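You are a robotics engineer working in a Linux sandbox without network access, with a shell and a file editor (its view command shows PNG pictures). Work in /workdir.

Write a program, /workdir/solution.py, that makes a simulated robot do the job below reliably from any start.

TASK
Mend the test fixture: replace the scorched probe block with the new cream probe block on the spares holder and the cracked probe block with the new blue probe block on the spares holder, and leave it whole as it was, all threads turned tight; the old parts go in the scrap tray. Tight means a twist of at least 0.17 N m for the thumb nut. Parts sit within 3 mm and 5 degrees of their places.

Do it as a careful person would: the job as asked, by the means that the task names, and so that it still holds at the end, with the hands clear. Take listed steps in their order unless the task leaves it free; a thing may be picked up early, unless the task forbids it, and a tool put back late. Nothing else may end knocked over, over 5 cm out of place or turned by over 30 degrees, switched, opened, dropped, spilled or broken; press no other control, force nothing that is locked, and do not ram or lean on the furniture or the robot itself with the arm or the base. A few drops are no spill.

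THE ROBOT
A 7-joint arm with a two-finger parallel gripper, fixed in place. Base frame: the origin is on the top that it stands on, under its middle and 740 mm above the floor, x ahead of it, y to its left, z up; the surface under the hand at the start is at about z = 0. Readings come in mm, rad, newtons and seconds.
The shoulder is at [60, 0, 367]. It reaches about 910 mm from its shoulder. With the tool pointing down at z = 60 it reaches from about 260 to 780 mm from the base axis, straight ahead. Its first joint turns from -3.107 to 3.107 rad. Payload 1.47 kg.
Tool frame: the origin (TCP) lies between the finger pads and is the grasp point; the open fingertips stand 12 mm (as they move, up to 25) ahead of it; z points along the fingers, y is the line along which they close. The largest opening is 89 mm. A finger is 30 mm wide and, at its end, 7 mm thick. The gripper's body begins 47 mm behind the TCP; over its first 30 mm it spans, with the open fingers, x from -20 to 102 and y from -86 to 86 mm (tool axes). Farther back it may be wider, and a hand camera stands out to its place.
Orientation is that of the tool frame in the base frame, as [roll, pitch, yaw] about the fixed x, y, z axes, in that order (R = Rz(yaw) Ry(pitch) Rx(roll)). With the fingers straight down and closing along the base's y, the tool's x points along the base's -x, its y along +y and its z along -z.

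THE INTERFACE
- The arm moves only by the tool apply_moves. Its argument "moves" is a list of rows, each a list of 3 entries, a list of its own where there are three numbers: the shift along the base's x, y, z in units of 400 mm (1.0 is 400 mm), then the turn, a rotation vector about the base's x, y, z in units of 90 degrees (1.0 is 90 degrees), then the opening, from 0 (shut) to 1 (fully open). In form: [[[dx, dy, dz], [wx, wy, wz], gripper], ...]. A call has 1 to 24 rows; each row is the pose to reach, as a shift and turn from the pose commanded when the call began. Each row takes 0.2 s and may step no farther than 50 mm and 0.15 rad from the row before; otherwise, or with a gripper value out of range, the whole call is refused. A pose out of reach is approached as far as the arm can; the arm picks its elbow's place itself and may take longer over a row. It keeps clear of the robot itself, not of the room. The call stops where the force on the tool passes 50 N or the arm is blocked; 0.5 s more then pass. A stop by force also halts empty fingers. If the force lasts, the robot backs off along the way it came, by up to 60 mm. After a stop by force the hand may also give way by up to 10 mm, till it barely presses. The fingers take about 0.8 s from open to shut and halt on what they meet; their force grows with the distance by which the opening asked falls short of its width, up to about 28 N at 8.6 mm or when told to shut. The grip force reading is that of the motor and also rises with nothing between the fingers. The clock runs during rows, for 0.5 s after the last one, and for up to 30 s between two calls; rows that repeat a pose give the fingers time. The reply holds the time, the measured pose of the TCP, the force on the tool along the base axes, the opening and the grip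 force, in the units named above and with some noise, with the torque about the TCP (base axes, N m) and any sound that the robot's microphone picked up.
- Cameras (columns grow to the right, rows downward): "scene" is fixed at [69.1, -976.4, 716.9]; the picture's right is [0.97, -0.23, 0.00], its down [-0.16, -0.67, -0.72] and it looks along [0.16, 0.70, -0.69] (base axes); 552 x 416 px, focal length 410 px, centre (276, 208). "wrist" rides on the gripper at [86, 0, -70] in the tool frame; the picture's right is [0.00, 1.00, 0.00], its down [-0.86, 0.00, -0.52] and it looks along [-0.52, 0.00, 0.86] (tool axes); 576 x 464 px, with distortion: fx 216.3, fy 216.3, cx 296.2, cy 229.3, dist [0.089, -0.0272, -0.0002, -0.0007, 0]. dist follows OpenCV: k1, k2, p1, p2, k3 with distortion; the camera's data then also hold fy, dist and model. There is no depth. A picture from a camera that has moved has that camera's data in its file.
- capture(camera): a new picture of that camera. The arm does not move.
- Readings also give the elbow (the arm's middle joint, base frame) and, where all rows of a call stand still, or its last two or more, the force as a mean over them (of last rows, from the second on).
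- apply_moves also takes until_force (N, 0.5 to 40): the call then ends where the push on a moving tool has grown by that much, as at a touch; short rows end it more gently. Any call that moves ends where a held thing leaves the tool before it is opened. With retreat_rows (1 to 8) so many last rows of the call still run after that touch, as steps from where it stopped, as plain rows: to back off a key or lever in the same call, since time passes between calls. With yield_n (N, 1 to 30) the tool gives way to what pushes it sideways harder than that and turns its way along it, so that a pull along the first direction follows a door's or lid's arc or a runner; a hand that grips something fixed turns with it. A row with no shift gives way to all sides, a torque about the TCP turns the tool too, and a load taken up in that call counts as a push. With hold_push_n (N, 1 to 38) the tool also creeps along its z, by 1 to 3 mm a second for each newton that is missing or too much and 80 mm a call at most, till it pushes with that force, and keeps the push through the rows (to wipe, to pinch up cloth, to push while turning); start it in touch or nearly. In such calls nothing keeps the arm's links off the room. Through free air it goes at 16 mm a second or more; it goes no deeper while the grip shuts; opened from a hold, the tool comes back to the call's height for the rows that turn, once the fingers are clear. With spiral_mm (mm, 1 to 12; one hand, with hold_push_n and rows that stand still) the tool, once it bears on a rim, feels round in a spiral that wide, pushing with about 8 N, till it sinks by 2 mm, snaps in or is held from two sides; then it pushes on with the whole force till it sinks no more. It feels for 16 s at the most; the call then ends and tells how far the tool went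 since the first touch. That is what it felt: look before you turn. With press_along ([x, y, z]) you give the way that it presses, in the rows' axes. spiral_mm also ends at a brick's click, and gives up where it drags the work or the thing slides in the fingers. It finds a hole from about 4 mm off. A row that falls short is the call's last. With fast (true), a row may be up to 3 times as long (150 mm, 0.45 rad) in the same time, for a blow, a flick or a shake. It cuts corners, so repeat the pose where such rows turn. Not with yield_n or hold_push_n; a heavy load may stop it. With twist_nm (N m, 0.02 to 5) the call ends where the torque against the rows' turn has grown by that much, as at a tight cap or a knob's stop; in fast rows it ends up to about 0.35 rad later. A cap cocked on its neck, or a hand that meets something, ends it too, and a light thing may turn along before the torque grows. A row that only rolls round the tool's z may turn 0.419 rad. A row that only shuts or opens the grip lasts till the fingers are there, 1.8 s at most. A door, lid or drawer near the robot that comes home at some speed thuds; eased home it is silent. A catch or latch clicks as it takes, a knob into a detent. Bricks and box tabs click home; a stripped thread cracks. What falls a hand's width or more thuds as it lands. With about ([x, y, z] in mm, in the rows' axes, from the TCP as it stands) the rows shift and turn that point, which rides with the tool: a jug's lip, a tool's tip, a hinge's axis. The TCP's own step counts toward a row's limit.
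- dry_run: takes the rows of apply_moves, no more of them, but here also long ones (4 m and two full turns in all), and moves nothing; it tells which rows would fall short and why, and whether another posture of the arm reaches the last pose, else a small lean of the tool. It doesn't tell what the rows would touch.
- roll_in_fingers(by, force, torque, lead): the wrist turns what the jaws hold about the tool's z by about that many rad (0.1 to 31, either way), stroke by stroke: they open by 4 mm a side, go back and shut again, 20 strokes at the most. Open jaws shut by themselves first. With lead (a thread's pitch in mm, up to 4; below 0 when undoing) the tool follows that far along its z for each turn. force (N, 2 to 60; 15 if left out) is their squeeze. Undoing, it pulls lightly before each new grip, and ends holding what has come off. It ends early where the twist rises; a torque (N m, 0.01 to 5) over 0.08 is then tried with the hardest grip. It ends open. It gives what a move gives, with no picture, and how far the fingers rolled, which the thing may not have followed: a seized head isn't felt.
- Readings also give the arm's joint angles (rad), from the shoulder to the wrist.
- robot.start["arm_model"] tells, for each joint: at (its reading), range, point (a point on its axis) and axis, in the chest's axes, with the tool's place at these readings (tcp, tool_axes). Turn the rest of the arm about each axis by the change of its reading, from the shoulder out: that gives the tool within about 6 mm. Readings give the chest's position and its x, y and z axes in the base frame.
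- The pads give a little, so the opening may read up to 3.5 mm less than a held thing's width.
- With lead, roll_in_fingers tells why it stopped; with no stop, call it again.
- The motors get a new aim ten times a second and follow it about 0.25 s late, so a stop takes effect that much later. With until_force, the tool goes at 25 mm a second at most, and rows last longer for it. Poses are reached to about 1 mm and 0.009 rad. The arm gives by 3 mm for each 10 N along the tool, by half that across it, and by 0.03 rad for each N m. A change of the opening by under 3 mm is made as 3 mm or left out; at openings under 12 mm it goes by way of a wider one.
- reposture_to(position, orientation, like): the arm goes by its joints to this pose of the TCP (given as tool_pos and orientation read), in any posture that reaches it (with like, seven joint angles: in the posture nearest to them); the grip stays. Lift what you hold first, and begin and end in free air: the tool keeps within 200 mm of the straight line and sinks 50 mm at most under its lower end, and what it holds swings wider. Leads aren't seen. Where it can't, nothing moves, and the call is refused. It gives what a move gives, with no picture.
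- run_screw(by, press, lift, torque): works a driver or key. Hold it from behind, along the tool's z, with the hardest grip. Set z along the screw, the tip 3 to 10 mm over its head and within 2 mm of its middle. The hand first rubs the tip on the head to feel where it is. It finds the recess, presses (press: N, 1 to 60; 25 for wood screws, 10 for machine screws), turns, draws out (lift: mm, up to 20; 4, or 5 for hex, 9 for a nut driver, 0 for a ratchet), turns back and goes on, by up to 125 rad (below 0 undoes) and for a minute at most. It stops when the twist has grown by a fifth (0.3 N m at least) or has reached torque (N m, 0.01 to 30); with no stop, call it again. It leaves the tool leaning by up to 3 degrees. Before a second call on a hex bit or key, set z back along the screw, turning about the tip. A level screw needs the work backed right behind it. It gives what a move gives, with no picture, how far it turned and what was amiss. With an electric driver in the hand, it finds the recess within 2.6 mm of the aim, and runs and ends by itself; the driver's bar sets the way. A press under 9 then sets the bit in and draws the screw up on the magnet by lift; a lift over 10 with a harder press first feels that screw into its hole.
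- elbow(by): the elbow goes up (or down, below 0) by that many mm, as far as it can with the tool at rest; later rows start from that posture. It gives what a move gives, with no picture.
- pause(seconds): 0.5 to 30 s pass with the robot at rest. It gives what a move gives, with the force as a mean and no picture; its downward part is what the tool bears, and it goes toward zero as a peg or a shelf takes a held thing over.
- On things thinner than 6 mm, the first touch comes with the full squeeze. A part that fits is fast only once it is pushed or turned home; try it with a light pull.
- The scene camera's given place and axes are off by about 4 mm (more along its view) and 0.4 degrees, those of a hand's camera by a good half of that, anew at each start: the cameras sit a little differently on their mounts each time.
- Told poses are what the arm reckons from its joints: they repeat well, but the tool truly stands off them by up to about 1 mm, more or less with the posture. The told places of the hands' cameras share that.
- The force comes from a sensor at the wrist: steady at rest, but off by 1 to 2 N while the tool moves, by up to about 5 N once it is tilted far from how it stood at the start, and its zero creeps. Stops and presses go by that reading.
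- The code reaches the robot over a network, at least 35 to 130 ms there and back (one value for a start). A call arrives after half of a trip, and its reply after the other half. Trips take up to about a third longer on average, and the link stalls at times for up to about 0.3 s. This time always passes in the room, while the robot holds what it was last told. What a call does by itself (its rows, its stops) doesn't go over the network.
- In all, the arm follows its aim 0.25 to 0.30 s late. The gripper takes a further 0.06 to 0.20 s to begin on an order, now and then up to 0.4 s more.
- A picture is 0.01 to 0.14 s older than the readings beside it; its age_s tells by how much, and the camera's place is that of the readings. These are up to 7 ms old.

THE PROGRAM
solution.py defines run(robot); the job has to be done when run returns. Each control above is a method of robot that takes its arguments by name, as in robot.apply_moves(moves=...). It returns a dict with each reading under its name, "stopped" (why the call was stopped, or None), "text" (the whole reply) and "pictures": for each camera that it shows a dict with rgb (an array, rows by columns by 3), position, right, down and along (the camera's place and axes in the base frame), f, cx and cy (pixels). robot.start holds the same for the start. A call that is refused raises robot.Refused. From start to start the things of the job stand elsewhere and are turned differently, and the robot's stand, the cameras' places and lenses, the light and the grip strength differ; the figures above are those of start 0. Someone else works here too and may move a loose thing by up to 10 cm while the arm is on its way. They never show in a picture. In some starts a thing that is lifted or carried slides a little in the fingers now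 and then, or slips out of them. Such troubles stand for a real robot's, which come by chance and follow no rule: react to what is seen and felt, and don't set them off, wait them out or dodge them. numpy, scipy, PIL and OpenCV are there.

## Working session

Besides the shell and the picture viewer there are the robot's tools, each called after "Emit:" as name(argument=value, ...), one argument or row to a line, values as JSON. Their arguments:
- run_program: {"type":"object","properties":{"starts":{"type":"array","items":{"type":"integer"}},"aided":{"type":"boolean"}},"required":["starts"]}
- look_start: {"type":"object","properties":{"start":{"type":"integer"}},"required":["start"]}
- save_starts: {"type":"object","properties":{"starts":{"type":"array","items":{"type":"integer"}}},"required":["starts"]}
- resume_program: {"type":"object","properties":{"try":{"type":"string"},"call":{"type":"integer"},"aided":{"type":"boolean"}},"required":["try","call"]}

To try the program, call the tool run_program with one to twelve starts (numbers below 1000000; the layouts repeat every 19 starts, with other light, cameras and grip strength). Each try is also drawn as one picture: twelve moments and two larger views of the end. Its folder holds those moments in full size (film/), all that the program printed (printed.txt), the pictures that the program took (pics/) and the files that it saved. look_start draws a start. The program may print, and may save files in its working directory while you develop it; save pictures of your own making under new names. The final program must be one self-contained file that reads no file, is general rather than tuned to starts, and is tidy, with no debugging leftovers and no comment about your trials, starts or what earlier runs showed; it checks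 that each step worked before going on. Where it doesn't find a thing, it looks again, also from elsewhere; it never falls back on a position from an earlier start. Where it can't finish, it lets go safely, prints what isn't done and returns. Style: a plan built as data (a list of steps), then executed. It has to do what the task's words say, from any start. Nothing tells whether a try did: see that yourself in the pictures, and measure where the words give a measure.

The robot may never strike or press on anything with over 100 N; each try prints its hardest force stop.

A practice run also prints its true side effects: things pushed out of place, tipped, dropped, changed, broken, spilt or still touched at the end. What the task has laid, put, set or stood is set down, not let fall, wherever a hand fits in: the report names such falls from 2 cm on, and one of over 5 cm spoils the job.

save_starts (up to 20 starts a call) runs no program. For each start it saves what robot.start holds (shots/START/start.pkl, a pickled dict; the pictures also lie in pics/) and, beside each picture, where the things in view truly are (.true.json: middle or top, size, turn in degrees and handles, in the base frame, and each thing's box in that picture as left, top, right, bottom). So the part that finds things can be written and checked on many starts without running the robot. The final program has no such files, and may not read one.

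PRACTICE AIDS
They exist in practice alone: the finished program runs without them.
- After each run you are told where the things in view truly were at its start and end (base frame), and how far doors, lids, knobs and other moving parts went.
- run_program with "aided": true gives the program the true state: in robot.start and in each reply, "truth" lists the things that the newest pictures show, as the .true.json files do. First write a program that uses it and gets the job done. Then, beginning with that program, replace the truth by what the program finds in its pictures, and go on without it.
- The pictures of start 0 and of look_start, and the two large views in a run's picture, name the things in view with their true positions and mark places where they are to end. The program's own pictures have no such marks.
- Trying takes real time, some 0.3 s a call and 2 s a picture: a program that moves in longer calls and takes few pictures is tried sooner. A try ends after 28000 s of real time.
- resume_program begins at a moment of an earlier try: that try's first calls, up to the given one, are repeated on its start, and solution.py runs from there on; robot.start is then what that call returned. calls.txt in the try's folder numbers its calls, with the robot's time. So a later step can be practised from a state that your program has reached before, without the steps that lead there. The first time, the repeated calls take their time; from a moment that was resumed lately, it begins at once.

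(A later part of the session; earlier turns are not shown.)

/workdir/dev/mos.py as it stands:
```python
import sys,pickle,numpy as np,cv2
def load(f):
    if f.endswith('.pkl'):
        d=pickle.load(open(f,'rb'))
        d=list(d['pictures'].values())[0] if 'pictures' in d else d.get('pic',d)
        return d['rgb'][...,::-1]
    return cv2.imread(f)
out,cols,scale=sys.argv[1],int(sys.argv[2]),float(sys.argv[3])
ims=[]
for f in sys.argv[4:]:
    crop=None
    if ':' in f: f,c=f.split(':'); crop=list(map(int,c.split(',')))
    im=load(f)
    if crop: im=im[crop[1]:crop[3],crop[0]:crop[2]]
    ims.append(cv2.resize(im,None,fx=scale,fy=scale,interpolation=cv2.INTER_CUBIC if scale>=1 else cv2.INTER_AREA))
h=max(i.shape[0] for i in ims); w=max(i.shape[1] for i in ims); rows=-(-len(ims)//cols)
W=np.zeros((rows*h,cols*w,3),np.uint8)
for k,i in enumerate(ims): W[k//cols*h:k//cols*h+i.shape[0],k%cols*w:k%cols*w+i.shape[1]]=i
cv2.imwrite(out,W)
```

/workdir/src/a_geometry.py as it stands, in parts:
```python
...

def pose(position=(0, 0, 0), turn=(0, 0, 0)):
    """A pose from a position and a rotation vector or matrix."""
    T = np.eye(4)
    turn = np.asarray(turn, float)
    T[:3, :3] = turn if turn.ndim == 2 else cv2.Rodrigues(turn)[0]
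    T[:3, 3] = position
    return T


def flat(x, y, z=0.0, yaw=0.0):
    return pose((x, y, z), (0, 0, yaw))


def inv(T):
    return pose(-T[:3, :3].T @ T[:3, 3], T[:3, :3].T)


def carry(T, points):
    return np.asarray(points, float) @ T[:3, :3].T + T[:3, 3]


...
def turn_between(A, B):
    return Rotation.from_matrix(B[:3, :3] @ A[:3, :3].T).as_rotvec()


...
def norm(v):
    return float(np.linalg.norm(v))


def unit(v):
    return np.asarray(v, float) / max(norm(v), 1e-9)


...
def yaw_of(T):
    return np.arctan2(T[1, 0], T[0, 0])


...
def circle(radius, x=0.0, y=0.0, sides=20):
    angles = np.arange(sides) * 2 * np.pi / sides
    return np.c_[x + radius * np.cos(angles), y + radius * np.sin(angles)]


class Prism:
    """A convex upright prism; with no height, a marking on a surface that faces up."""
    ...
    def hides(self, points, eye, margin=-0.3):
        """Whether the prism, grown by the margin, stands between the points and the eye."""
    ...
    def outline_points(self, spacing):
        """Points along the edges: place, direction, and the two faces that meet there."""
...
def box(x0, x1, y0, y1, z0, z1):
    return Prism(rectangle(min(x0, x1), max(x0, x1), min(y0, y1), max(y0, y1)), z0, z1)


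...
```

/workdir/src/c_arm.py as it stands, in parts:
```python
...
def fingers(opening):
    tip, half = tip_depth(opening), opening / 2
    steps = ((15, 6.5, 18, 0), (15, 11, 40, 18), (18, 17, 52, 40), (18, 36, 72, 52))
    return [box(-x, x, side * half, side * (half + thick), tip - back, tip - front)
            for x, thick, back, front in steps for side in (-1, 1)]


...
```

View /workdir/pics/a.png

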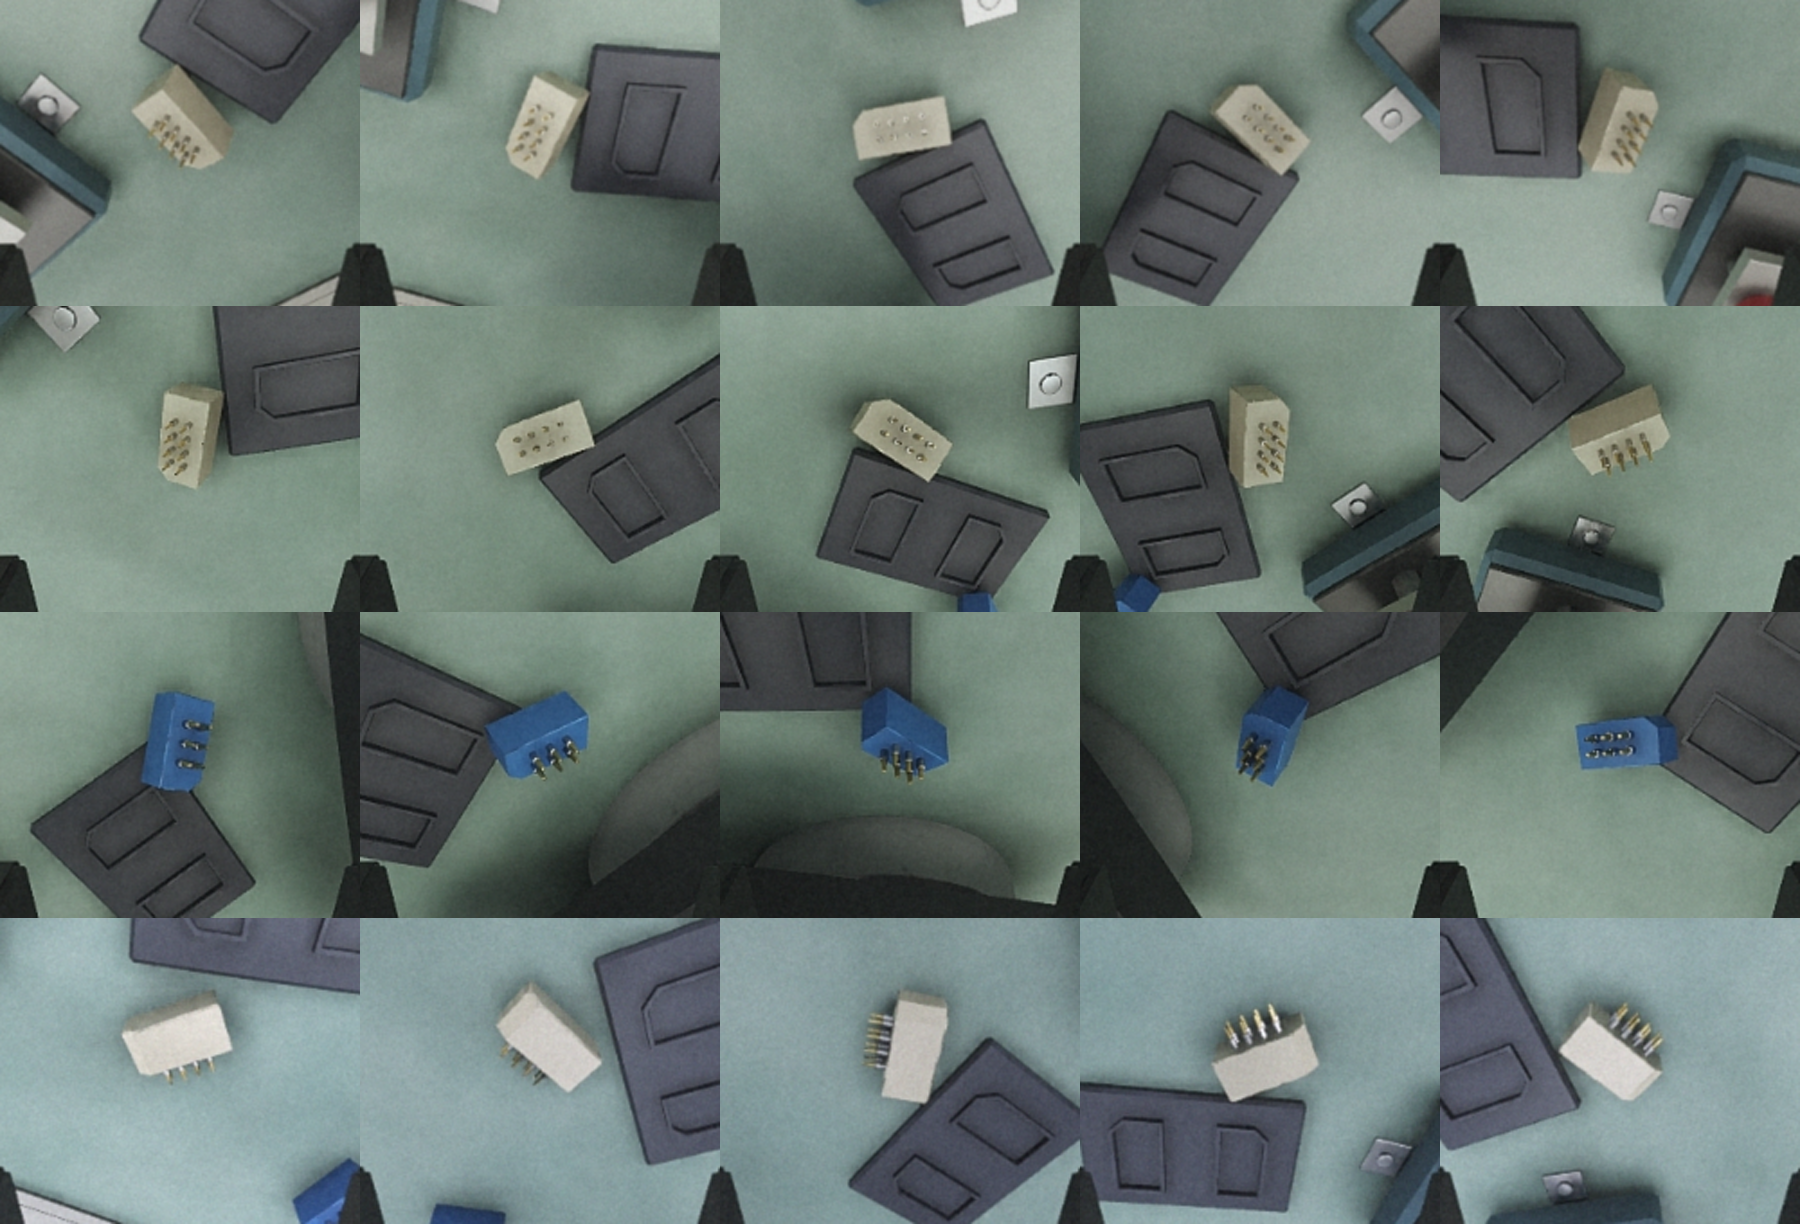

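View /workdir/pics/b.png

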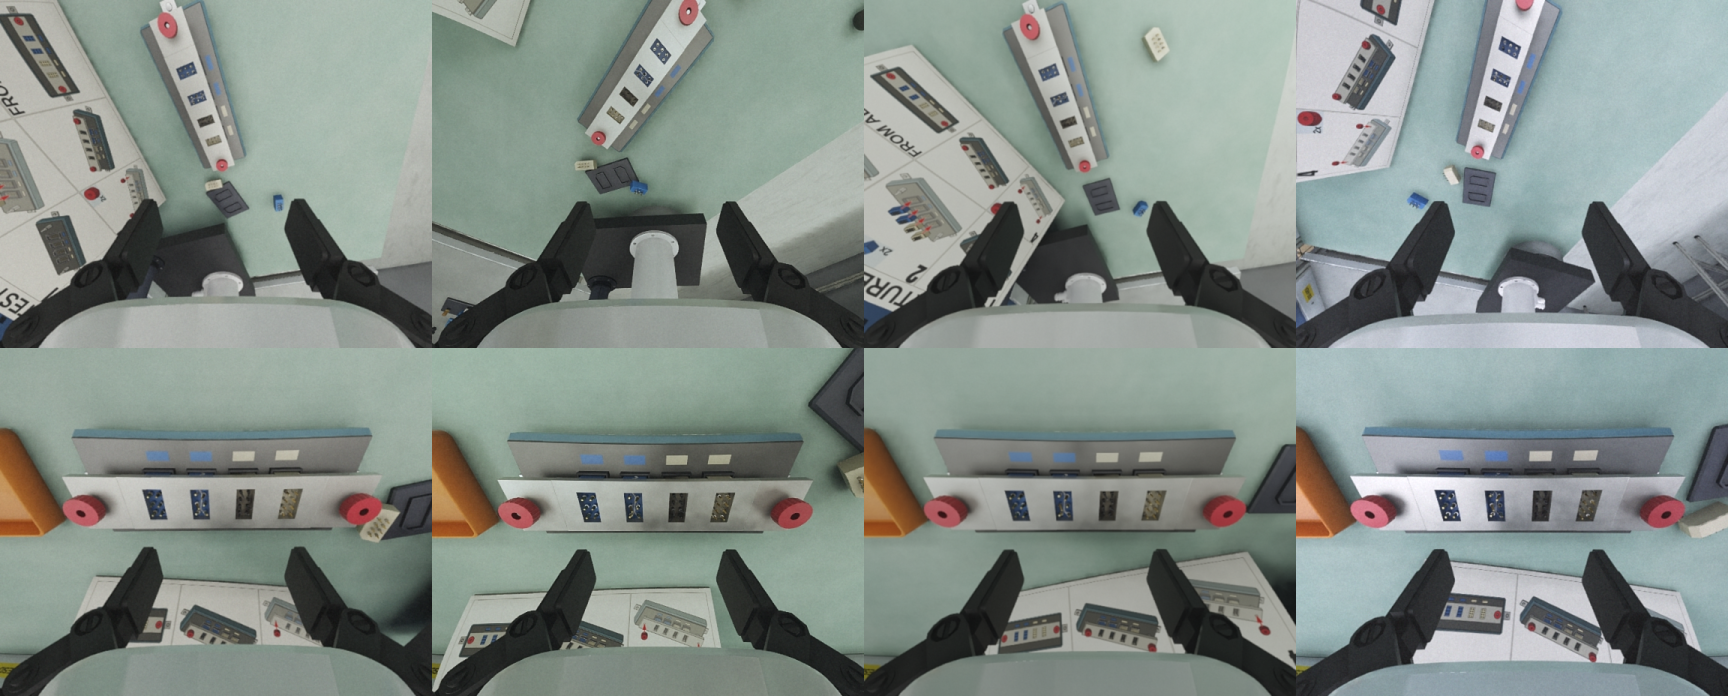

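Emit:
run_program(
  starts=[3,4,5,10,11,15],
  aided=true,
)

```text
start 3: the program ran to its end; ended at 70 s after 39 calls; force stops 0; side effects: none; picture: runs/012_start3/film.png
truly, at the start (base frame, mm): cream probe block middle [340.0, 310.0, 51.0], turned 0.0 degrees; cream probe block middle [340.0, 409.0, 17.0], turned 15.0 degrees; blue probe block middle [36.0, 352.0, 17.0], turned 6.0 degrees; blue probe block middle [460.0, 310.0, 51.0], turned 0.0 degrees; guide plate middle [400.0, 310.0, 60.0], turned 0.0 degrees; thumb nut middle [288.0, 310.0, 72.0], turned 0.0 degrees; thumb nut middle [512.0, 310.0, 72.0], turned 0.0 degrees; scorched probe block middle [380.0, 310.0, 51.0], turned 0.0 degrees; cracked probe block middle [420.0, 310.0, 51.0], turned 0.0 degrees; scrap top [670.0, 310.0, 4.0], turned 0.0 degrees; spares holder middle [135.0, 310.0, 6.0], turned 0.0 degrees
truly, at the end (base frame, mm): cream probe block middle [340.0, 310.0, 51.0], turned 0.0 degrees; cream probe block middle [340.0, 409.0, 17.0], turned 15.0 degrees; blue probe block middle [36.0, 352.0, 17.0], turned 6.0 degrees; blue probe block middle [460.0, 310.0, 51.0], turned 0.0 degrees; guide plate middle [400.0, 310.0, 60.0], turned 0.0 degrees; thumb nut middle [288.0, 310.0, 72.0], turned 0.0 degrees; thumb nut middle [512.0, 310.0, 72.0], turned 0.0 degrees; scorched probe block middle [380.0, 310.0, 51.0], turned 0.0 degrees; cracked probe block middle [420.0, 310.0, 51.0], turned 0.0 degrees; scrap top [670.0, 310.0, 4.0], turned 0.0 degrees; spares holder middle [135.0, 310.0, 6.0], turned 0.0 degrees
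cream 5
blue 5

start 4: the program ran to its end; ended at 72 s after 41 calls; force stops 0; side effects: none; picture: runs/012_start4/film.png
truly, at the start (base frame, mm): cream probe block middle [190.0, 440.0, 51.0], turned 90.0 degrees; cream probe block middle [76.0, 286.0, 17.0], turned 172.0 degrees; blue probe block middle [316.0, 218.0, 21.0], turned 72.0 degrees; blue probe block middle [190.0, 560.0, 51.0], turned 90.0 degrees; guide plate middle [190.0, 500.0, 60.0], turned 90.0 degrees; thumb nut middle [190.0, 388.0, 72.0], turned 90.0 degrees; thumb nut middle [190.0, 612.0, 72.0], turned 90.0 degrees; scorched probe block middle [190.0, 480.0, 51.0], turned 90.0 degrees; cracked probe block middle [190.0, 520.0, 51.0], turned 90.0 degrees; scrap top [190.0, 770.0, 4.0], turned 90.0 degrees; leaflet middle [-86.0, 567.0, 133.0], turned 72.0 degrees
truly, at the end (base frame, mm): cream probe block middle [190.0, 440.0, 51.0], turned 90.0 degrees; cream probe block middle [76.0, 286.0, 17.0], turned 172.0 degrees; blue probe block middle [316.0, 218.0, 21.0], turned 72.0 degrees; blue probe block middle [190.0, 560.0, 51.0], turned 90.0 degrees; guide plate middle [190.0, 500.0, 60.0], turned 90.0 degrees; thumb nut middle [190.0, 388.0, 72.0], turned 90.0 degrees; thumb nut middle [190.0, 612.0, 72.0], turned 90.0 degrees; scorched probe block middle [190.0, 480.0, 51.0], turned 90.0 degrees; cracked probe block middle [190.0, 520.0, 51.0], turned 90.0 degrees; scrap top [190.0, 770.0, 4.0], turned 90.0 degrees; spares holder middle [253.0, 257.0, 6.0], turned 91.0 degrees
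cream 5
blue 5

start 5: the program ran to its end; ended at 73 s after 40 calls; force stops 0; side effects: none; picture: runs/012_start5/film.png
truly, at the start (base frame, mm): cream probe block middle [424.0, 14.0, 51.0], turned -45.0 degrees; cream probe block middle [367.0, 212.0, 17.0], turned -121.0 degrees; blue probe block middle [497.0, 48.0, 17.0], turned -161.0 degrees; blue probe block middle [509.0, -71.0, 51.0], turned -45.0 degrees; guide plate middle [467.0, -28.0, 60.0], turned -45.0 degrees; thumb nut middle [387.0, 51.0, 72.0], turned -45.0 degrees; thumb nut middle [546.0, -107.0, 72.0], turned -45.0 degrees; scorched probe block middle [453.0, -14.0, 51.0], turned -45.0 degrees; cracked probe block middle [481.0, -42.0, 51.0], turned -45.0 degrees; scrap top [658.0, -219.0, 4.0], turned -45.0 degrees; spares holder middle [279.0, 159.0, 6.0], turned -45.0 degrees
truly, at the end (base frame, mm): cream probe block middle [424.0, 14.0, 51.0], turned -45.0 degrees; blue probe block middle [497.0, 48.0, 17.0], turned -161.0 degrees; blue probe block middle [509.0, -71.0, 51.0], turned -45.0 degrees; guide plate middle [467.0, -28.0, 60.0], turned -45.0 degrees; thumb nut middle [387.0, 51.0, 72.0], turned -45.0 degrees; thumb nut middle [546.0, -107.0, 72.0], turned -45.0 degrees; scorched probe block middle [453.0, -14.0, 51.0], turned -45.0 degrees; cracked probe block middle [481.0, -42.0, 51.0], turned -45.0 degrees; scrap top [658.0, -219.0, 4.0], turned -45.0 degrees; leaflet middle [759.0, 72.0, 133.0], turned -27.0 degrees; spares holder middle [279.0, 159.0, 6.0], turned -45.0 degrees; scrap tray middle [658.0, -219.0, 18.0], turned -45.0 degrees
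cream 5
blue 5

start 10: the program ran to its end; ended at 70 s after 37 calls; force stops 0; side effects: none; picture: runs/012_start10/film.png
truly, at the start (base frame, mm): cream probe block middle [260.0, -340.0, 51.0], turned -90.0 degrees; cream probe block middle [337.0, -421.0, 17.0], turned -21.0 degrees; blue probe block middle [389.0, -244.0, 17.0], turned 43.0 degrees; blue probe block middle [260.0, -460.0, 51.0], turned -90.0 degrees; guide plate middle [260.0, -400.0, 60.0], turned -90.0 degrees; thumb nut middle [260.0, -288.0, 72.0], turned -90.0 degrees; thumb nut middle [260.0, -512.0, 72.0], turned -90.0 degrees; scorched probe block middle [260.0, -380.0, 51.0], turned -90.0 degrees; cracked probe block middle [260.0, -420.0, 51.0], turned -90.0 degrees; scrap top [260.0, -670.0, 4.0], turned -90.0 degrees; scrap tray middle [260.0, -670.0, 18.0], turned -90.0 degrees; torch middle [30.0, -780.0, 22.0], turned -103.0 degrees; spares holder middle [260.0, -135.0, 6.0], turned -90.0 degrees
truly, at the end (base frame, mm): cream probe block middle [260.0, -340.0, 51.0], turned -90.0 degrees; cream probe block middle [337.0, -421.0, 17.0], turned -21.0 degrees; blue probe block middle [389.0, -244.0, 17.0], turned 43.0 degrees; blue probe block middle [260.0, -460.0, 51.0], turned -90.0 degrees; guide plate middle [260.0, -400.0, 60.0], turned -90.0 degrees; thumb nut middle [260.0, -288.0, 72.0], turned -90.0 degrees; thumb nut middle [260.0, -512.0, 72.0], turned -90.0 degrees; scorched probe block middle [260.0, -380.0, 51.0], turned -90.0 degrees; cracked probe block middle [260.0, -420.0, 51.0], turned -90.0 degrees; scrap top [260.0, -670.0, 4.0], turned -90.0 degrees; spares holder middle [260.0, -135.0, 6.0], turned -90.0 degrees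; leaflet middle [556.0, -415.0, 133.0], turned -94.0 degrees; scrap tray middle [260.0, -670.0, 18.0], turned -90.0 degrees
cream 5
blue 5

start 11: the program ran to its end; ended at 70 s after 40 calls; force stops 0; side effects: none; picture: runs/012_start11/film.png
truly, at the start (base frame, mm): cream probe block middle [375.0, 248.0, 51.0], turned 45.0 degrees; cream probe block middle [403.0, 25.0, 17.0], turned -107.0 degrees; blue probe block middle [332.0, 93.0, 17.0], turned -51.0 degrees; blue probe block middle [459.0, 333.0, 51.0], turned 45.0 degrees; guide plate middle [417.0, 290.0, 60.0], turned 45.0 degrees; thumb nut middle [338.0, 211.0, 72.0], turned 45.0 degrees; thumb nut middle [496.0, 369.0, 72.0], turned 45.0 degrees; scorched probe block middle [403.0, 276.0, 51.0], turned 45.0 degrees; cracked probe block middle [431.0, 304.0, 51.0], turned 45.0 degrees; scrap top [608.0, 481.0, 4.0], turned 45.0 degrees; leaflet middle [327.0, 491.0, 133.0], turned 34.0 degrees; scrap tray middle [608.0, 481.0, 18.0], turned 45.0 degrees
truly, at the end (base frame, mm): cream probe block middle [375.0, 248.0, 51.0], turned 45.0 degrees; cream probe block middle [403.0, 25.0, 17.0], turned -107.0 degrees; blue probe block middle [332.0, 93.0, 17.0], turned -51.0 degrees; blue probe block middle [459.0, 333.0, 51.0], turned 45.0 degrees; guide plate middle [417.0, 290.0, 60.0], turned 45.0 degrees; thumb nut middle [338.0, 211.0, 72.0], turned 45.0 degrees; thumb nut middle [496.0, 369.0, 72.0], turned 45.0 degrees; scorched probe block middle [403.0, 276.0, 51.0], turned 45.0 degrees; cracked probe block middle [431.0, 304.0, 51.0], turned 45.0 degrees; scrap top [608.0, 481.0, 4.0], turned 45.0 degrees; spares holder middle [230.0, 103.0, 6.0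], turned 45.0 degrees; leaflet middle [327.0, 491.0, 133.0], turned 34.0 degrees
cream 5
blue 5

start 15: the program ran to its end; ended at 74 s after 41 calls; force stops 0; side effects: none; picture: runs/012_start15/film.png
truly, at the start (base frame, mm): cream probe block middle [260.0, -390.0, 51.0], turned -90.0 degrees; cream probe block middle [88.0, -258.0, 21.0], turned 123.0 degrees; blue probe block middle [316.0, -189.0, 17.0], turned 24.0 degrees; blue probe block middle [260.0, -510.0, 51.0], turned -90.0 degrees; guide plate middle [260.0, -450.0, 60.0], turned -90.0 degrees; thumb nut middle [260.0, -338.0, 72.0], turned -90.0 degrees; thumb nut middle [260.0, -562.0, 72.0], turned -90.0 degrees; scorched probe block middle [260.0, -430.0, 51.0], turned -90.0 degrees; cracked probe block middle [260.0, -470.0, 51.0], turned -90.0 degrees; scrap top [260.0, -720.0, 4.0], turned -90.0 degrees; scrap tray middle [260.0, -720.0, 18.0], turned -90.0 degrees; leaflet middle [507.0, -475.0, 133.0], turned -86.0 degrees
truly, at the end (base frame, mm): cream probe block middle [260.0, -390.0, 51.0], turned -90.0 degrees; cream probe block middle [88.0, -258.0, 21.0], turned 123.0 degrees; blue probe block middle [316.0, -189.0, 17.0], turned 24.0 degrees; blue probe block middle [260.0, -510.0, 51.0], turned -90.0 degrees; guide plate middle [260.0, -450.0, 60.0], turned -90.0 degrees; thumb nut middle [260.0, -338.0, 72.0], turned -90.0 degrees; thumb nut middle [260.0, -562.0, 72.0], turned -90.0 degrees; scorched probe block middle [260.0, -430.0, 51.0], turned -90.0 degrees; cracked probe block middle [260.0, -470.0, 51.0], turned -90.0 degrees; scrap top [260.0, -720.0, 4.0], turned -90.0 degrees; spares holder middle [153.0, -198.0, 6.0],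 turned -113.0 degrees; leaflet middle [507.0, -475.0, 133.0], turned -86.0 degrees
cream 5
blue 5
```

```bash
cd /workdir; cat > src/b_parts.py <<'E'
# ----------------------------------------------------------------- the parts

class Shape:
    """Prisms that move as one, with points along their edges to fit pictures by."""

    def __init__(self, prisms, spacing):
        self.solids = [prism for prism in prisms if prism.solid]
        parts = [prism.outline_points(spacing) for prism in prisms]
        self.points = np.concatenate([part[0] for part in parts])
        self.directions = np.concatenate([part[1] for part in parts])
        self.sides = np.concatenate([prism.normals[part[2]] for prism, part in zip(prisms, parts)])
        cosine = (self.sides[:, 0] * self.sides[:, 1]).sum(1)
        self.rounded = (cosine > 0.9) & (cosine < 0.999)
        self.corners = np.concatenate([prism.corners for prism in self.solids])

    def at(self, T):
        return [(T, prism) for prism in self.solids]

    def lowest(self, T):
        return carry(T, self.corners)[:, 2].min()


def marking(x, y, half_x, half_y, z):
    return box(x - half_x, x + half_x, y - half_y, y + half_y, z, z)


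POCKETS = (-60, -20, 20, 60)
STUDS = (-112, 112)
DECK_TOP, RIM_TOP, PLATE_BOTTOM, PLATE_TOP, STUD_TOP = 34, 42, 56, 64, 75.5
TAB_Y = -36

DECK = Shape([box(-128, 128, -48, 48, 30, DECK_TOP)]
             + [marking(x, TAB_Y, 10, 4, DECK_TOP) for x in POCKETS], 4)
PLATE = Shape([box(-126, 126, -25, 25, -4, 4)] + [marking(x, 0, 7.5, 14.5, 4) for x in POCKETS], 4)
NUT = Shape([Prism(circle(12), -5, 5), Prism(circle(7), -10, -5)], 4)
BLOCKS = {
    "cream": Shape([Prism([(-11, -22), (11, -22), (11, 16), (5, 22), (-11, 22)], -11, 11)], 2.5),
    "blue": Shape([Prism([(-11, -22), (11, -22), (11, 22), (-5, 22), (-11, 16)], -11, 11)], 2.5)}


E
cat > src/d_vision.py <<'E'
# -------------------------------------------------------------------- vision

class View:
    """One picture, with the camera's pose corrected by what is known of its mount."""

    def __init__(self, picture, mount=np.eye(4), hand=()):
        self.rgb = cv2.GaussianBlur(picture["rgb"].astype(np.float32), (0, 0), 0.6)
        axes = np.array([picture["right"], picture["down"], picture["along"]], float).T
        self.told = pose(picture["position"], Rotation.from_matrix(axes).as_matrix())
        self.camera = self.told @ mount
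        self.focal = np.array([picture["f"], picture.get("fy", picture["f"])])
        self.centre = np.array([picture["cx"], picture["cy"]])
        self.dist = np.array(picture.get("dist", np.zeros(5)), float)
        self.open = np.ones(self.rgb.shape[:2], np.float32)
        for T, prism in hand:
            self.paint(self.open, carry(T, prism.corners), 0)
        self.open = cv2.erode(self.open, np.ones((7, 7)), borderValue=0)

    @property
    def eye(self):
        return self.camera[:3, 3]

    def project(self, points):
        local = carry(inv(self.camera), points)
        xy = local[..., :2] / np.maximum(local[..., 2:], 1e-3)
        x, y = xy[..., 0], xy[..., 1]
        k1, k2, p1, p2, k3 = self.dist
        r = np.minimum(x * x + y * y, 3.0)
        radial = 1 + r * (k1 + r * (k2 + r * k3))
        bent = np.stack([x * radial + 2 * p1 * x * y + p2 * (r + 2 * x * x),
                         y * radial + 2 * p2 * x * y + p1 * (r + 2 * y * y)], -1)
        return np.clip(bent * self.focal + self.centre, -3000, 3000)

    def ray(self, pixel):
        xy = cv2.undistortPoints(((np.array(pixel, float) - self.centre) / self.focal)[None, None],
                                 np.eye(3), self.dist)[0, 0]
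        return self.camera[:3, :3] @ unit([*xy, 1])

    def point_at(self, pixel, height):
        ray = self.ray(pixel)
        return self.eye + ray * (height - self.eye[2]) / min(ray[2], -0.05)

    def paint(self, image, corners, value):
        hull = cv2.convexHull(np.round(self.project(corners) * 16).astype(np.int32))
        cv2.fillConvexPoly(image, hull, value, shift=4)

    @staticmethod
    def read(image, pixels):
        """The image at fractional pixels, given as an array of any shape by 2."""
        flat_pixels = np.asarray(pixels, np.float32).reshape(-1, 2)
        grid = np.pad(flat_pixels, ((0, -len(flat_pixels) % 256 or 256), (0, 0))).reshape(-1, 256, 2)
        values = cv2.remap(image, grid, None, cv2.INTER_LINEAR)
        values = values.reshape(-1, *image.shape[2:])[:len(flat_pixels)]
        return values.reshape(np.shape(pixels)[:-1] + image.shape[2:])

    def match(self, shape, T, reach, field=None, hiders=()):
        """Find the shape's edges near where T puts them; with a field, its silhouette in that.

        Gives for each edge point its place, how it moves across the edge (px per mm),
        how far off the picture's edge is (px), and how clear that edge is (0 to 1).
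        """
        eye = carry(inv(T), self.eye)
        facing = np.einsum("nkj,nj->nk", shape.sides, eye - shape.points) > 0
        outline = facing[:, 0] != facing[:, 1]
        keep = outline if field is not None else np.where(shape.rounded, outline, facing.any(1))
        if len(shape.solids) > 1:
            for prism in shape.solids:
                keep = keep & ~prism.hides(shape.points, eye)
        points = carry(T, shape.points)
        for place, prism in hiders:
            back = inv(place)
            keep = keep & ~prism.hides(carry(back, points), carry(back, self.eye), 0.7)
        pixels = self.project(points)
        keep = keep & (self.read(self.open, pixels) > 0.99)
        points, pixels = points[keep], pixels[keep]
        rates = (self.project(points[:, None] + 0.1 * np.eye(3)) - pixels[:, None]) / 0.1
        tangent = np.einsum("nj,njk->nk", shape.directions[keep] @ T[:3, :3].T, rates)
        across = tangent[:, ::-1] * (1, -1) / np.linalg.norm(tangent + 1e-9, axis=1)[:, None]
        slope = np.einsum("njk,nk->nj", rates, across)
        outward = np.where((shape.sides[keep].sum(1) @ T[:3, :3].T * slope).sum(1) < 0, -1, 1)
        across, slope = across * outward[:, None], slope * outward[:, None]

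        steps = np.arange(-reach - 1, reach + 1.01, 0.5)
        line = pixels[:, None] + across[:, None] * steps[:, None]
        if field is None:
            colours = self.read(self.rgb, line)
            strength = np.linalg.norm(colours[:, 2:] - colours[:, :-2], axis=2) / 12
        else:
            values = self.read(field, line)
            strength = (values[:, :-2] - values[:, 2:]) / 0.15
        left, middle, right = strength[:, :-2], strength[:, 1:-1], strength[:, 2:]
        peaks = (middle >= left) & (middle > right) & (self.read(self.open, line[:, 2:-2]) > 0)
        merit = np.sqrt(np.maximum(middle, 0)) * peaks * np.exp(-(steps[2:-2] / reach) ** 2)
        rows, best = np.arange(len(points)), merit.argmax(1)
        a, b, c = left[rows, best], middle[rows, best], right[rows, best]
        offset = steps[2:-2][best] + 0.25 * (a - c) / np.minimum(a - 2 * b + c, -1e-6)
        clear = np.clip((b - 0.25) / 0.75, 0, 1) * (merit[rows, best] > 0)
        return points, slope, np.where(clear > 0, offset, 0), clear


FREE = np.array([30, 30, 30, 0.5, 0.5, 0.5])
LYING = np.array([30, 30, 1e-3, 1e-5, 1e-5, 0.5])


def edge_weights(offset, clear, reach):
    return clear / (1 + (offset / max(0.4, reach / 4)) ** 2) ** 2


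def fit(shape, T, views, reaches, freedom=FREE, colour=None, hiders=()):
    """Refine a pose by the edges (or the silhouette in a colour) in several views.

    Freedom says how far T may be off along and about its own axes.
    Returns the pose and the share of the edges that agree with it.
    """
    moved = np.zeros(6)
    for reach in reaches:
        found = [view.match(shape, T, reach, colour and view.field(colour), hiders) for view in views]
        points, slope, offset, clear = map(np.concatenate, zip(*found))
        if len(points) < 8:
            return T, 0.0
        local, slope = carry(inv(T), points), slope @ T[:3, :3]
        J, step = np.c_[slope, np.cross(local, slope)], np.zeros(6)
        for _ in range(3):
            weights = edge_weights(offset - J @ step, clear, reach)
            step = np.linalg.solve(J.T * weights @ J + np.diag(freedom ** -2.0),
                                   J.T * weights @ offset - moved / freedom ** 2)
        T, moved = T @ pose(step[:3], step[3:]), moved + step
    return T, float(np.mean(clear * np.exp(-(offset - J @ step) ** 2 / 1.5)))


def calibrate(parts, F, views, mount):
    """Fit the fixture's pose and the wrist camera's mount together.

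    Parts are (shape, pose in the fixture). Returns both and the share of agreeing edges.
    """
    freedom = np.r_[LYING, 2.5, 2.5, 2.5, 0.006, 0.006, 0.006]
    for reach in (8, 6, 4, 3, 2, 2, 1.5, 1.5):
        found = []
        for view, (shape, place) in itertools.product(views, parts):
            hiders = [solid for other, at in parts if other is not shape for solid in other.at(F @ at)]
            points, slope, offset, clear = view.match(shape, F @ place, reach, hiders=hiders)
            columns = []
            for frame, sign in ((F, 1), (view.camera, -1)):
                local, along = carry(inv(frame), points), sign * slope @ frame[:3, :3]
                columns += [along, np.cross(local, along)]
            found.append((np.hstack(columns), offset, clear))
        J, offset, clear = map(np.concatenate, zip(*found))
        moved = np.r_[np.zeros(6), mount[:3, 3], turn_between(np.eye(4), mount)]
        step = np.zeros(12)
        for _ in range(3):
            weights = edge_weights(offset - J @ step, clear, reach)
            step = np.linalg.solve(J.T * weights @ J + np.diag(freedom ** -2.0),
                                   J.T * weights @ offset - moved / freedom ** 2)
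        F, mount = F @ pose(step[:3], step[3:6]), mount @ pose(step[6:9], step[9:])
        for view in views:
            view.camera = view.told @ mount
    return F, mount, float(np.mean(clear * np.exp(-(offset - J @ step) ** 2 / 1.5)))


E
cat > dev/base.py <<'E'
import glob,pickle,sys,time,json
for _f in sorted(glob.glob('/workdir/src/*.py')): exec(compile(open(_f).read(),_f,'exec'))
np.set_printoptions(suppress=True,linewidth=170,precision=2)
DS=sorted(glob.glob('/workdir/runs/01[12]_start*'))
def L(d,n): return pickle.load(open(f'{d}/{n}.pkl','rb'))
def V(r,mount=np.eye(4)):
    if 'dist' not in r['pic']: return View(r['pic'])
    return View(r['pic'],mount,[(r['tool'],p) for p in fingers(r['width'])+HAND_VIEW])
HAND_VIEW=[box(-30,30,-45,45,-60,-52)]
def truthF(d):
    for n in ('fix1','fix0','over0'):
        for t in L(d,n)['truth']:
            if t['name']=='guide plate': return flat(*t['centre'][:2],0,np.radians(t['yaw']))
def draw(view,items,scale=2,reach=2,crop=None,hiders=()):
    im=cv2.resize((view.rgb*(0.6+0.4*view.open[...,None]))[...,::-1].clip(0,255).astype(np.uint8),None,fx=scale,fy=scale,interpolation=cv2.INTER_CUBIC)
    for sh,T in items:
        P,s,o,c=view.match(sh,T,reach,hiders=hiders)
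        for uv,oo,cc in zip(view.project(P),o,c):
            cv2.circle(im,tuple(np.round(((uv+0.5)*scale-0.5)*16).astype(int)),16,(0,255,0) if cc>0.3 and abs(oo)<0.7 else (0,0,255),-1,cv2.LINE_AA,4)
    if crop is not None: im=im[crop[1]*scale:crop[3]*scale,crop[0]*scale:crop[2]*scale]
    return im
def grid(ims,cols,out):
    h=max(i.shape[0] for i in ims); w=max(i.shape[1] for i in ims); W=np.zeros((-(-len(ims)//cols)*h,cols*w,3),np.uint8)
    for k,i in enumerate(ims): W[k//cols*h:k//cols*h+i.shape[0],k%cols*w:k%cols*w+i.shape[1]]=i
    cv2.imwrite(out,W)
E
cat > dev/t3.py <<'E'
exec(open('dev/base.py').read())
parts=[(DECK,np.eye(4)),(PLATE,flat(0,0,60))]
acc={}
for d in DS:
    vs=[V(L(d,f'fix{k}')) for k in range(4)]; F0=truthF(d); t=time.time()
    F,M,q=calibrate(parts,F0@flat(3,-2,0,0.01),vs,np.eye(4)); E=inv(F0)@F
    print(d[-10:],E[:2,3],round(np.degrees(yaw_of(E)),2),M[:3,3],1000*turn_between(np.eye(4),M),round(q,2),round(time.time()-t,2), np.array([(inv(F)@fit(PLATE,F@flat(0,0,60),[v],(2,2,1.5),LYING)[0])[:2,3] for v in vs]).ravel())
    for v in vs:
        for nm,(sh,pl) in zip(('deck','plate'),parts):
            P,s,o,c=v.match(sh,F@pl,2,hiders=PLATE.at(F@flat(0,0,60)) if nm=='deck' else ()); loc=carry(inv(F),P); sl=s@F[:3,:3]
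            for p,g,oo,cc in zip(loc,sl,o,c):
                if cc<0.5: continue
                k=int(abs(g[1])>abs(g[0]))
                if abs(g[k])<0.5: continue
                acc.setdefault((nm,'xy'[k],round(p[k],1),round(p[2])),[]).append(oo/g[k])
for k in sorted(acc):
    if len(acc[k])>40: print(k,len(acc[k]),round(np.median(acc[k]),2),end=' | ')
grid([draw(v,[(s,F@p) for s,p in parts],1) for v in vs],2,'pics/a.png')
E
python3 dev/t3.py | sed 's/np.float64//g'
```

```text
011_start1 [ 0.59 -1.21] -0.05 [-0.88 -0.15  0.65] [-6.38  0.69  1.34] 0.75 0.05 [-0.02 -0.11 -0.04  0.11 -0.05 -0.09  0.17  0.02]
11_start18 [1.56 0.7 ] -0.24 [-0.16 -1.25  5.94] [-8.02  0.71  0.6 ] 0.75 0.05 [ 0.05  0.03 -0.11  0.04  0.03  0.02 -0.17 -0.16]
011_start2 [ 0.25 -0.68] -0.1 [-1.16 -1.71 -0.91] [-3.6   0.26  0.66] 0.76 0.05 [-0.07  0.02  0.13  0.01  0.07  0.02  0.03 -0.09]
011_start7 [ 0.78 -0.94] 0.05 [ 0.25 -0.65  1.4 ] [-2.62  4.31  2.59] 0.73 0.05 [ 0.06  0.05  0.04 -0.05 -0.16  0.02 -0.08 -0.03]
12_start10 [ 1.17 -0.1 ] 0.23 [-0.27 -1.71 -0.75] [-6.19 -4.26 -2.38] 0.48 0.05 [ 0.31  0.39 -0.15  0.02  0.12 -0.01  0.25 -0.04]
12_start11 [ 0.59 -0.72] -0.18 [ 0.14 -0.72 -0.26] [-6.05 -0.3  -0.04] 0.73 0.05 [ 0.02 -0.05  0.03  0.05  0.11 -0.04 -0.12 -0.02]
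12_start15 [-0.69 -0.57] -0.39 [ 1.74 -1.61  1.86] [-6.81  3.05  1.05] 0.74 0.05 [ 0.05 -0.01 -0.09  0.02  0.13 -0.01 -0.07 -0.07]
012_start3 [ 0.26 -0.76] 0.0 [ 0.49 -0.19  1.24] [-7.23  0.65  0.22] 0.76 0.05 [ 0.01 -0.07  0.12  0.11  0.02 -0.14 -0.02  0.02]
012_start4 [-0.64 -0.54] 0.41 [-0.43 -1.36  2.76] [-5.62  4.22  2.69] 0.74 0.05 [ 0.16 -0.04 -0.02  0.04 -0.02 -0.03  0.04 -0.02]
012_start5 [-0.16  0.62] -0.09 [-1.51 -0.85  4.89] [-3.86 -0.87  0.1 ] 0.76 0.05 [ 0.25  0.01 -0.06  0.02 -0.14  0.01 -0.06 -0.04]
('deck', 'x', (-128.0), 34) 207 -0.13 | ('deck', 'x', (-70.0), 34) 58 0.33 | ('deck', 'x', (-50.0), 34) 58 0.55 | ('deck', 'x', (-30.0), 34) 57 0.1 | ('deck', 'x', (-10.0), 34) 58 0.25 | ('deck', 'x', (10.0), 34) 56 -0.12 | ('deck', 'x', (30.0), 34) 56 -0.14 | ('deck', 'x', (50.0), 34) 56 -0.45 | ('deck', 'x', (70.0), 34) 57 -0.43 | ('deck', 'x', (128.0), 34) 180 0.21 | ('deck', 'y', (-48.0), 30) 628 -0.04 | ('deck', 'y', (-48.0), 34) 2369 -0.51 | ('deck', 'y', (-40.0), 34) 581 0.23 | ('deck', 'y', (-32.0), 34) 447 0.46 | ('deck', 'y', (48.0), 30) 529 0.05 | ('deck', 'y', (48.0), 34) 2077 0.62 | ('plate', 'x', (-126.0), 64) 165 0.62 | ('plate', 'x', (-67.5), 64) 274 0.14 | ('plate', 'x', (-52.5), 64) 264 0.68 | ('plate', 'x', (-27.5), 64) 272 -0.09 | ('plate', 'x', (-12.5), 64) 269 0.4 | ('plate', 'x', (12.5), 64) 278 -0.4 | ('plate', 'x', (27.5), 64) 272 0.09 | ('plate', 'x', (52.5), 64) 263 -0.65 | ('plate', 'x', (67.5), 64) 273 -0.17 | ('plate', 'x', (126.0), 64) 181 -0.67 | ('plate', 'y', (-25.0), 56) 590 0.16 | ('plate', 'y', (-25.0), 64) 2271 0.11 | ('plate', 'y', (-14.5), 64) 610 -0.25 | ('plate', 'y', (14.5), 64) 624 0.21 | ('plate', 'y', (25.0), 56) 602 -0.16 | ('plate', 'y', (25.0), 64) 2240 -0.1 | 
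```

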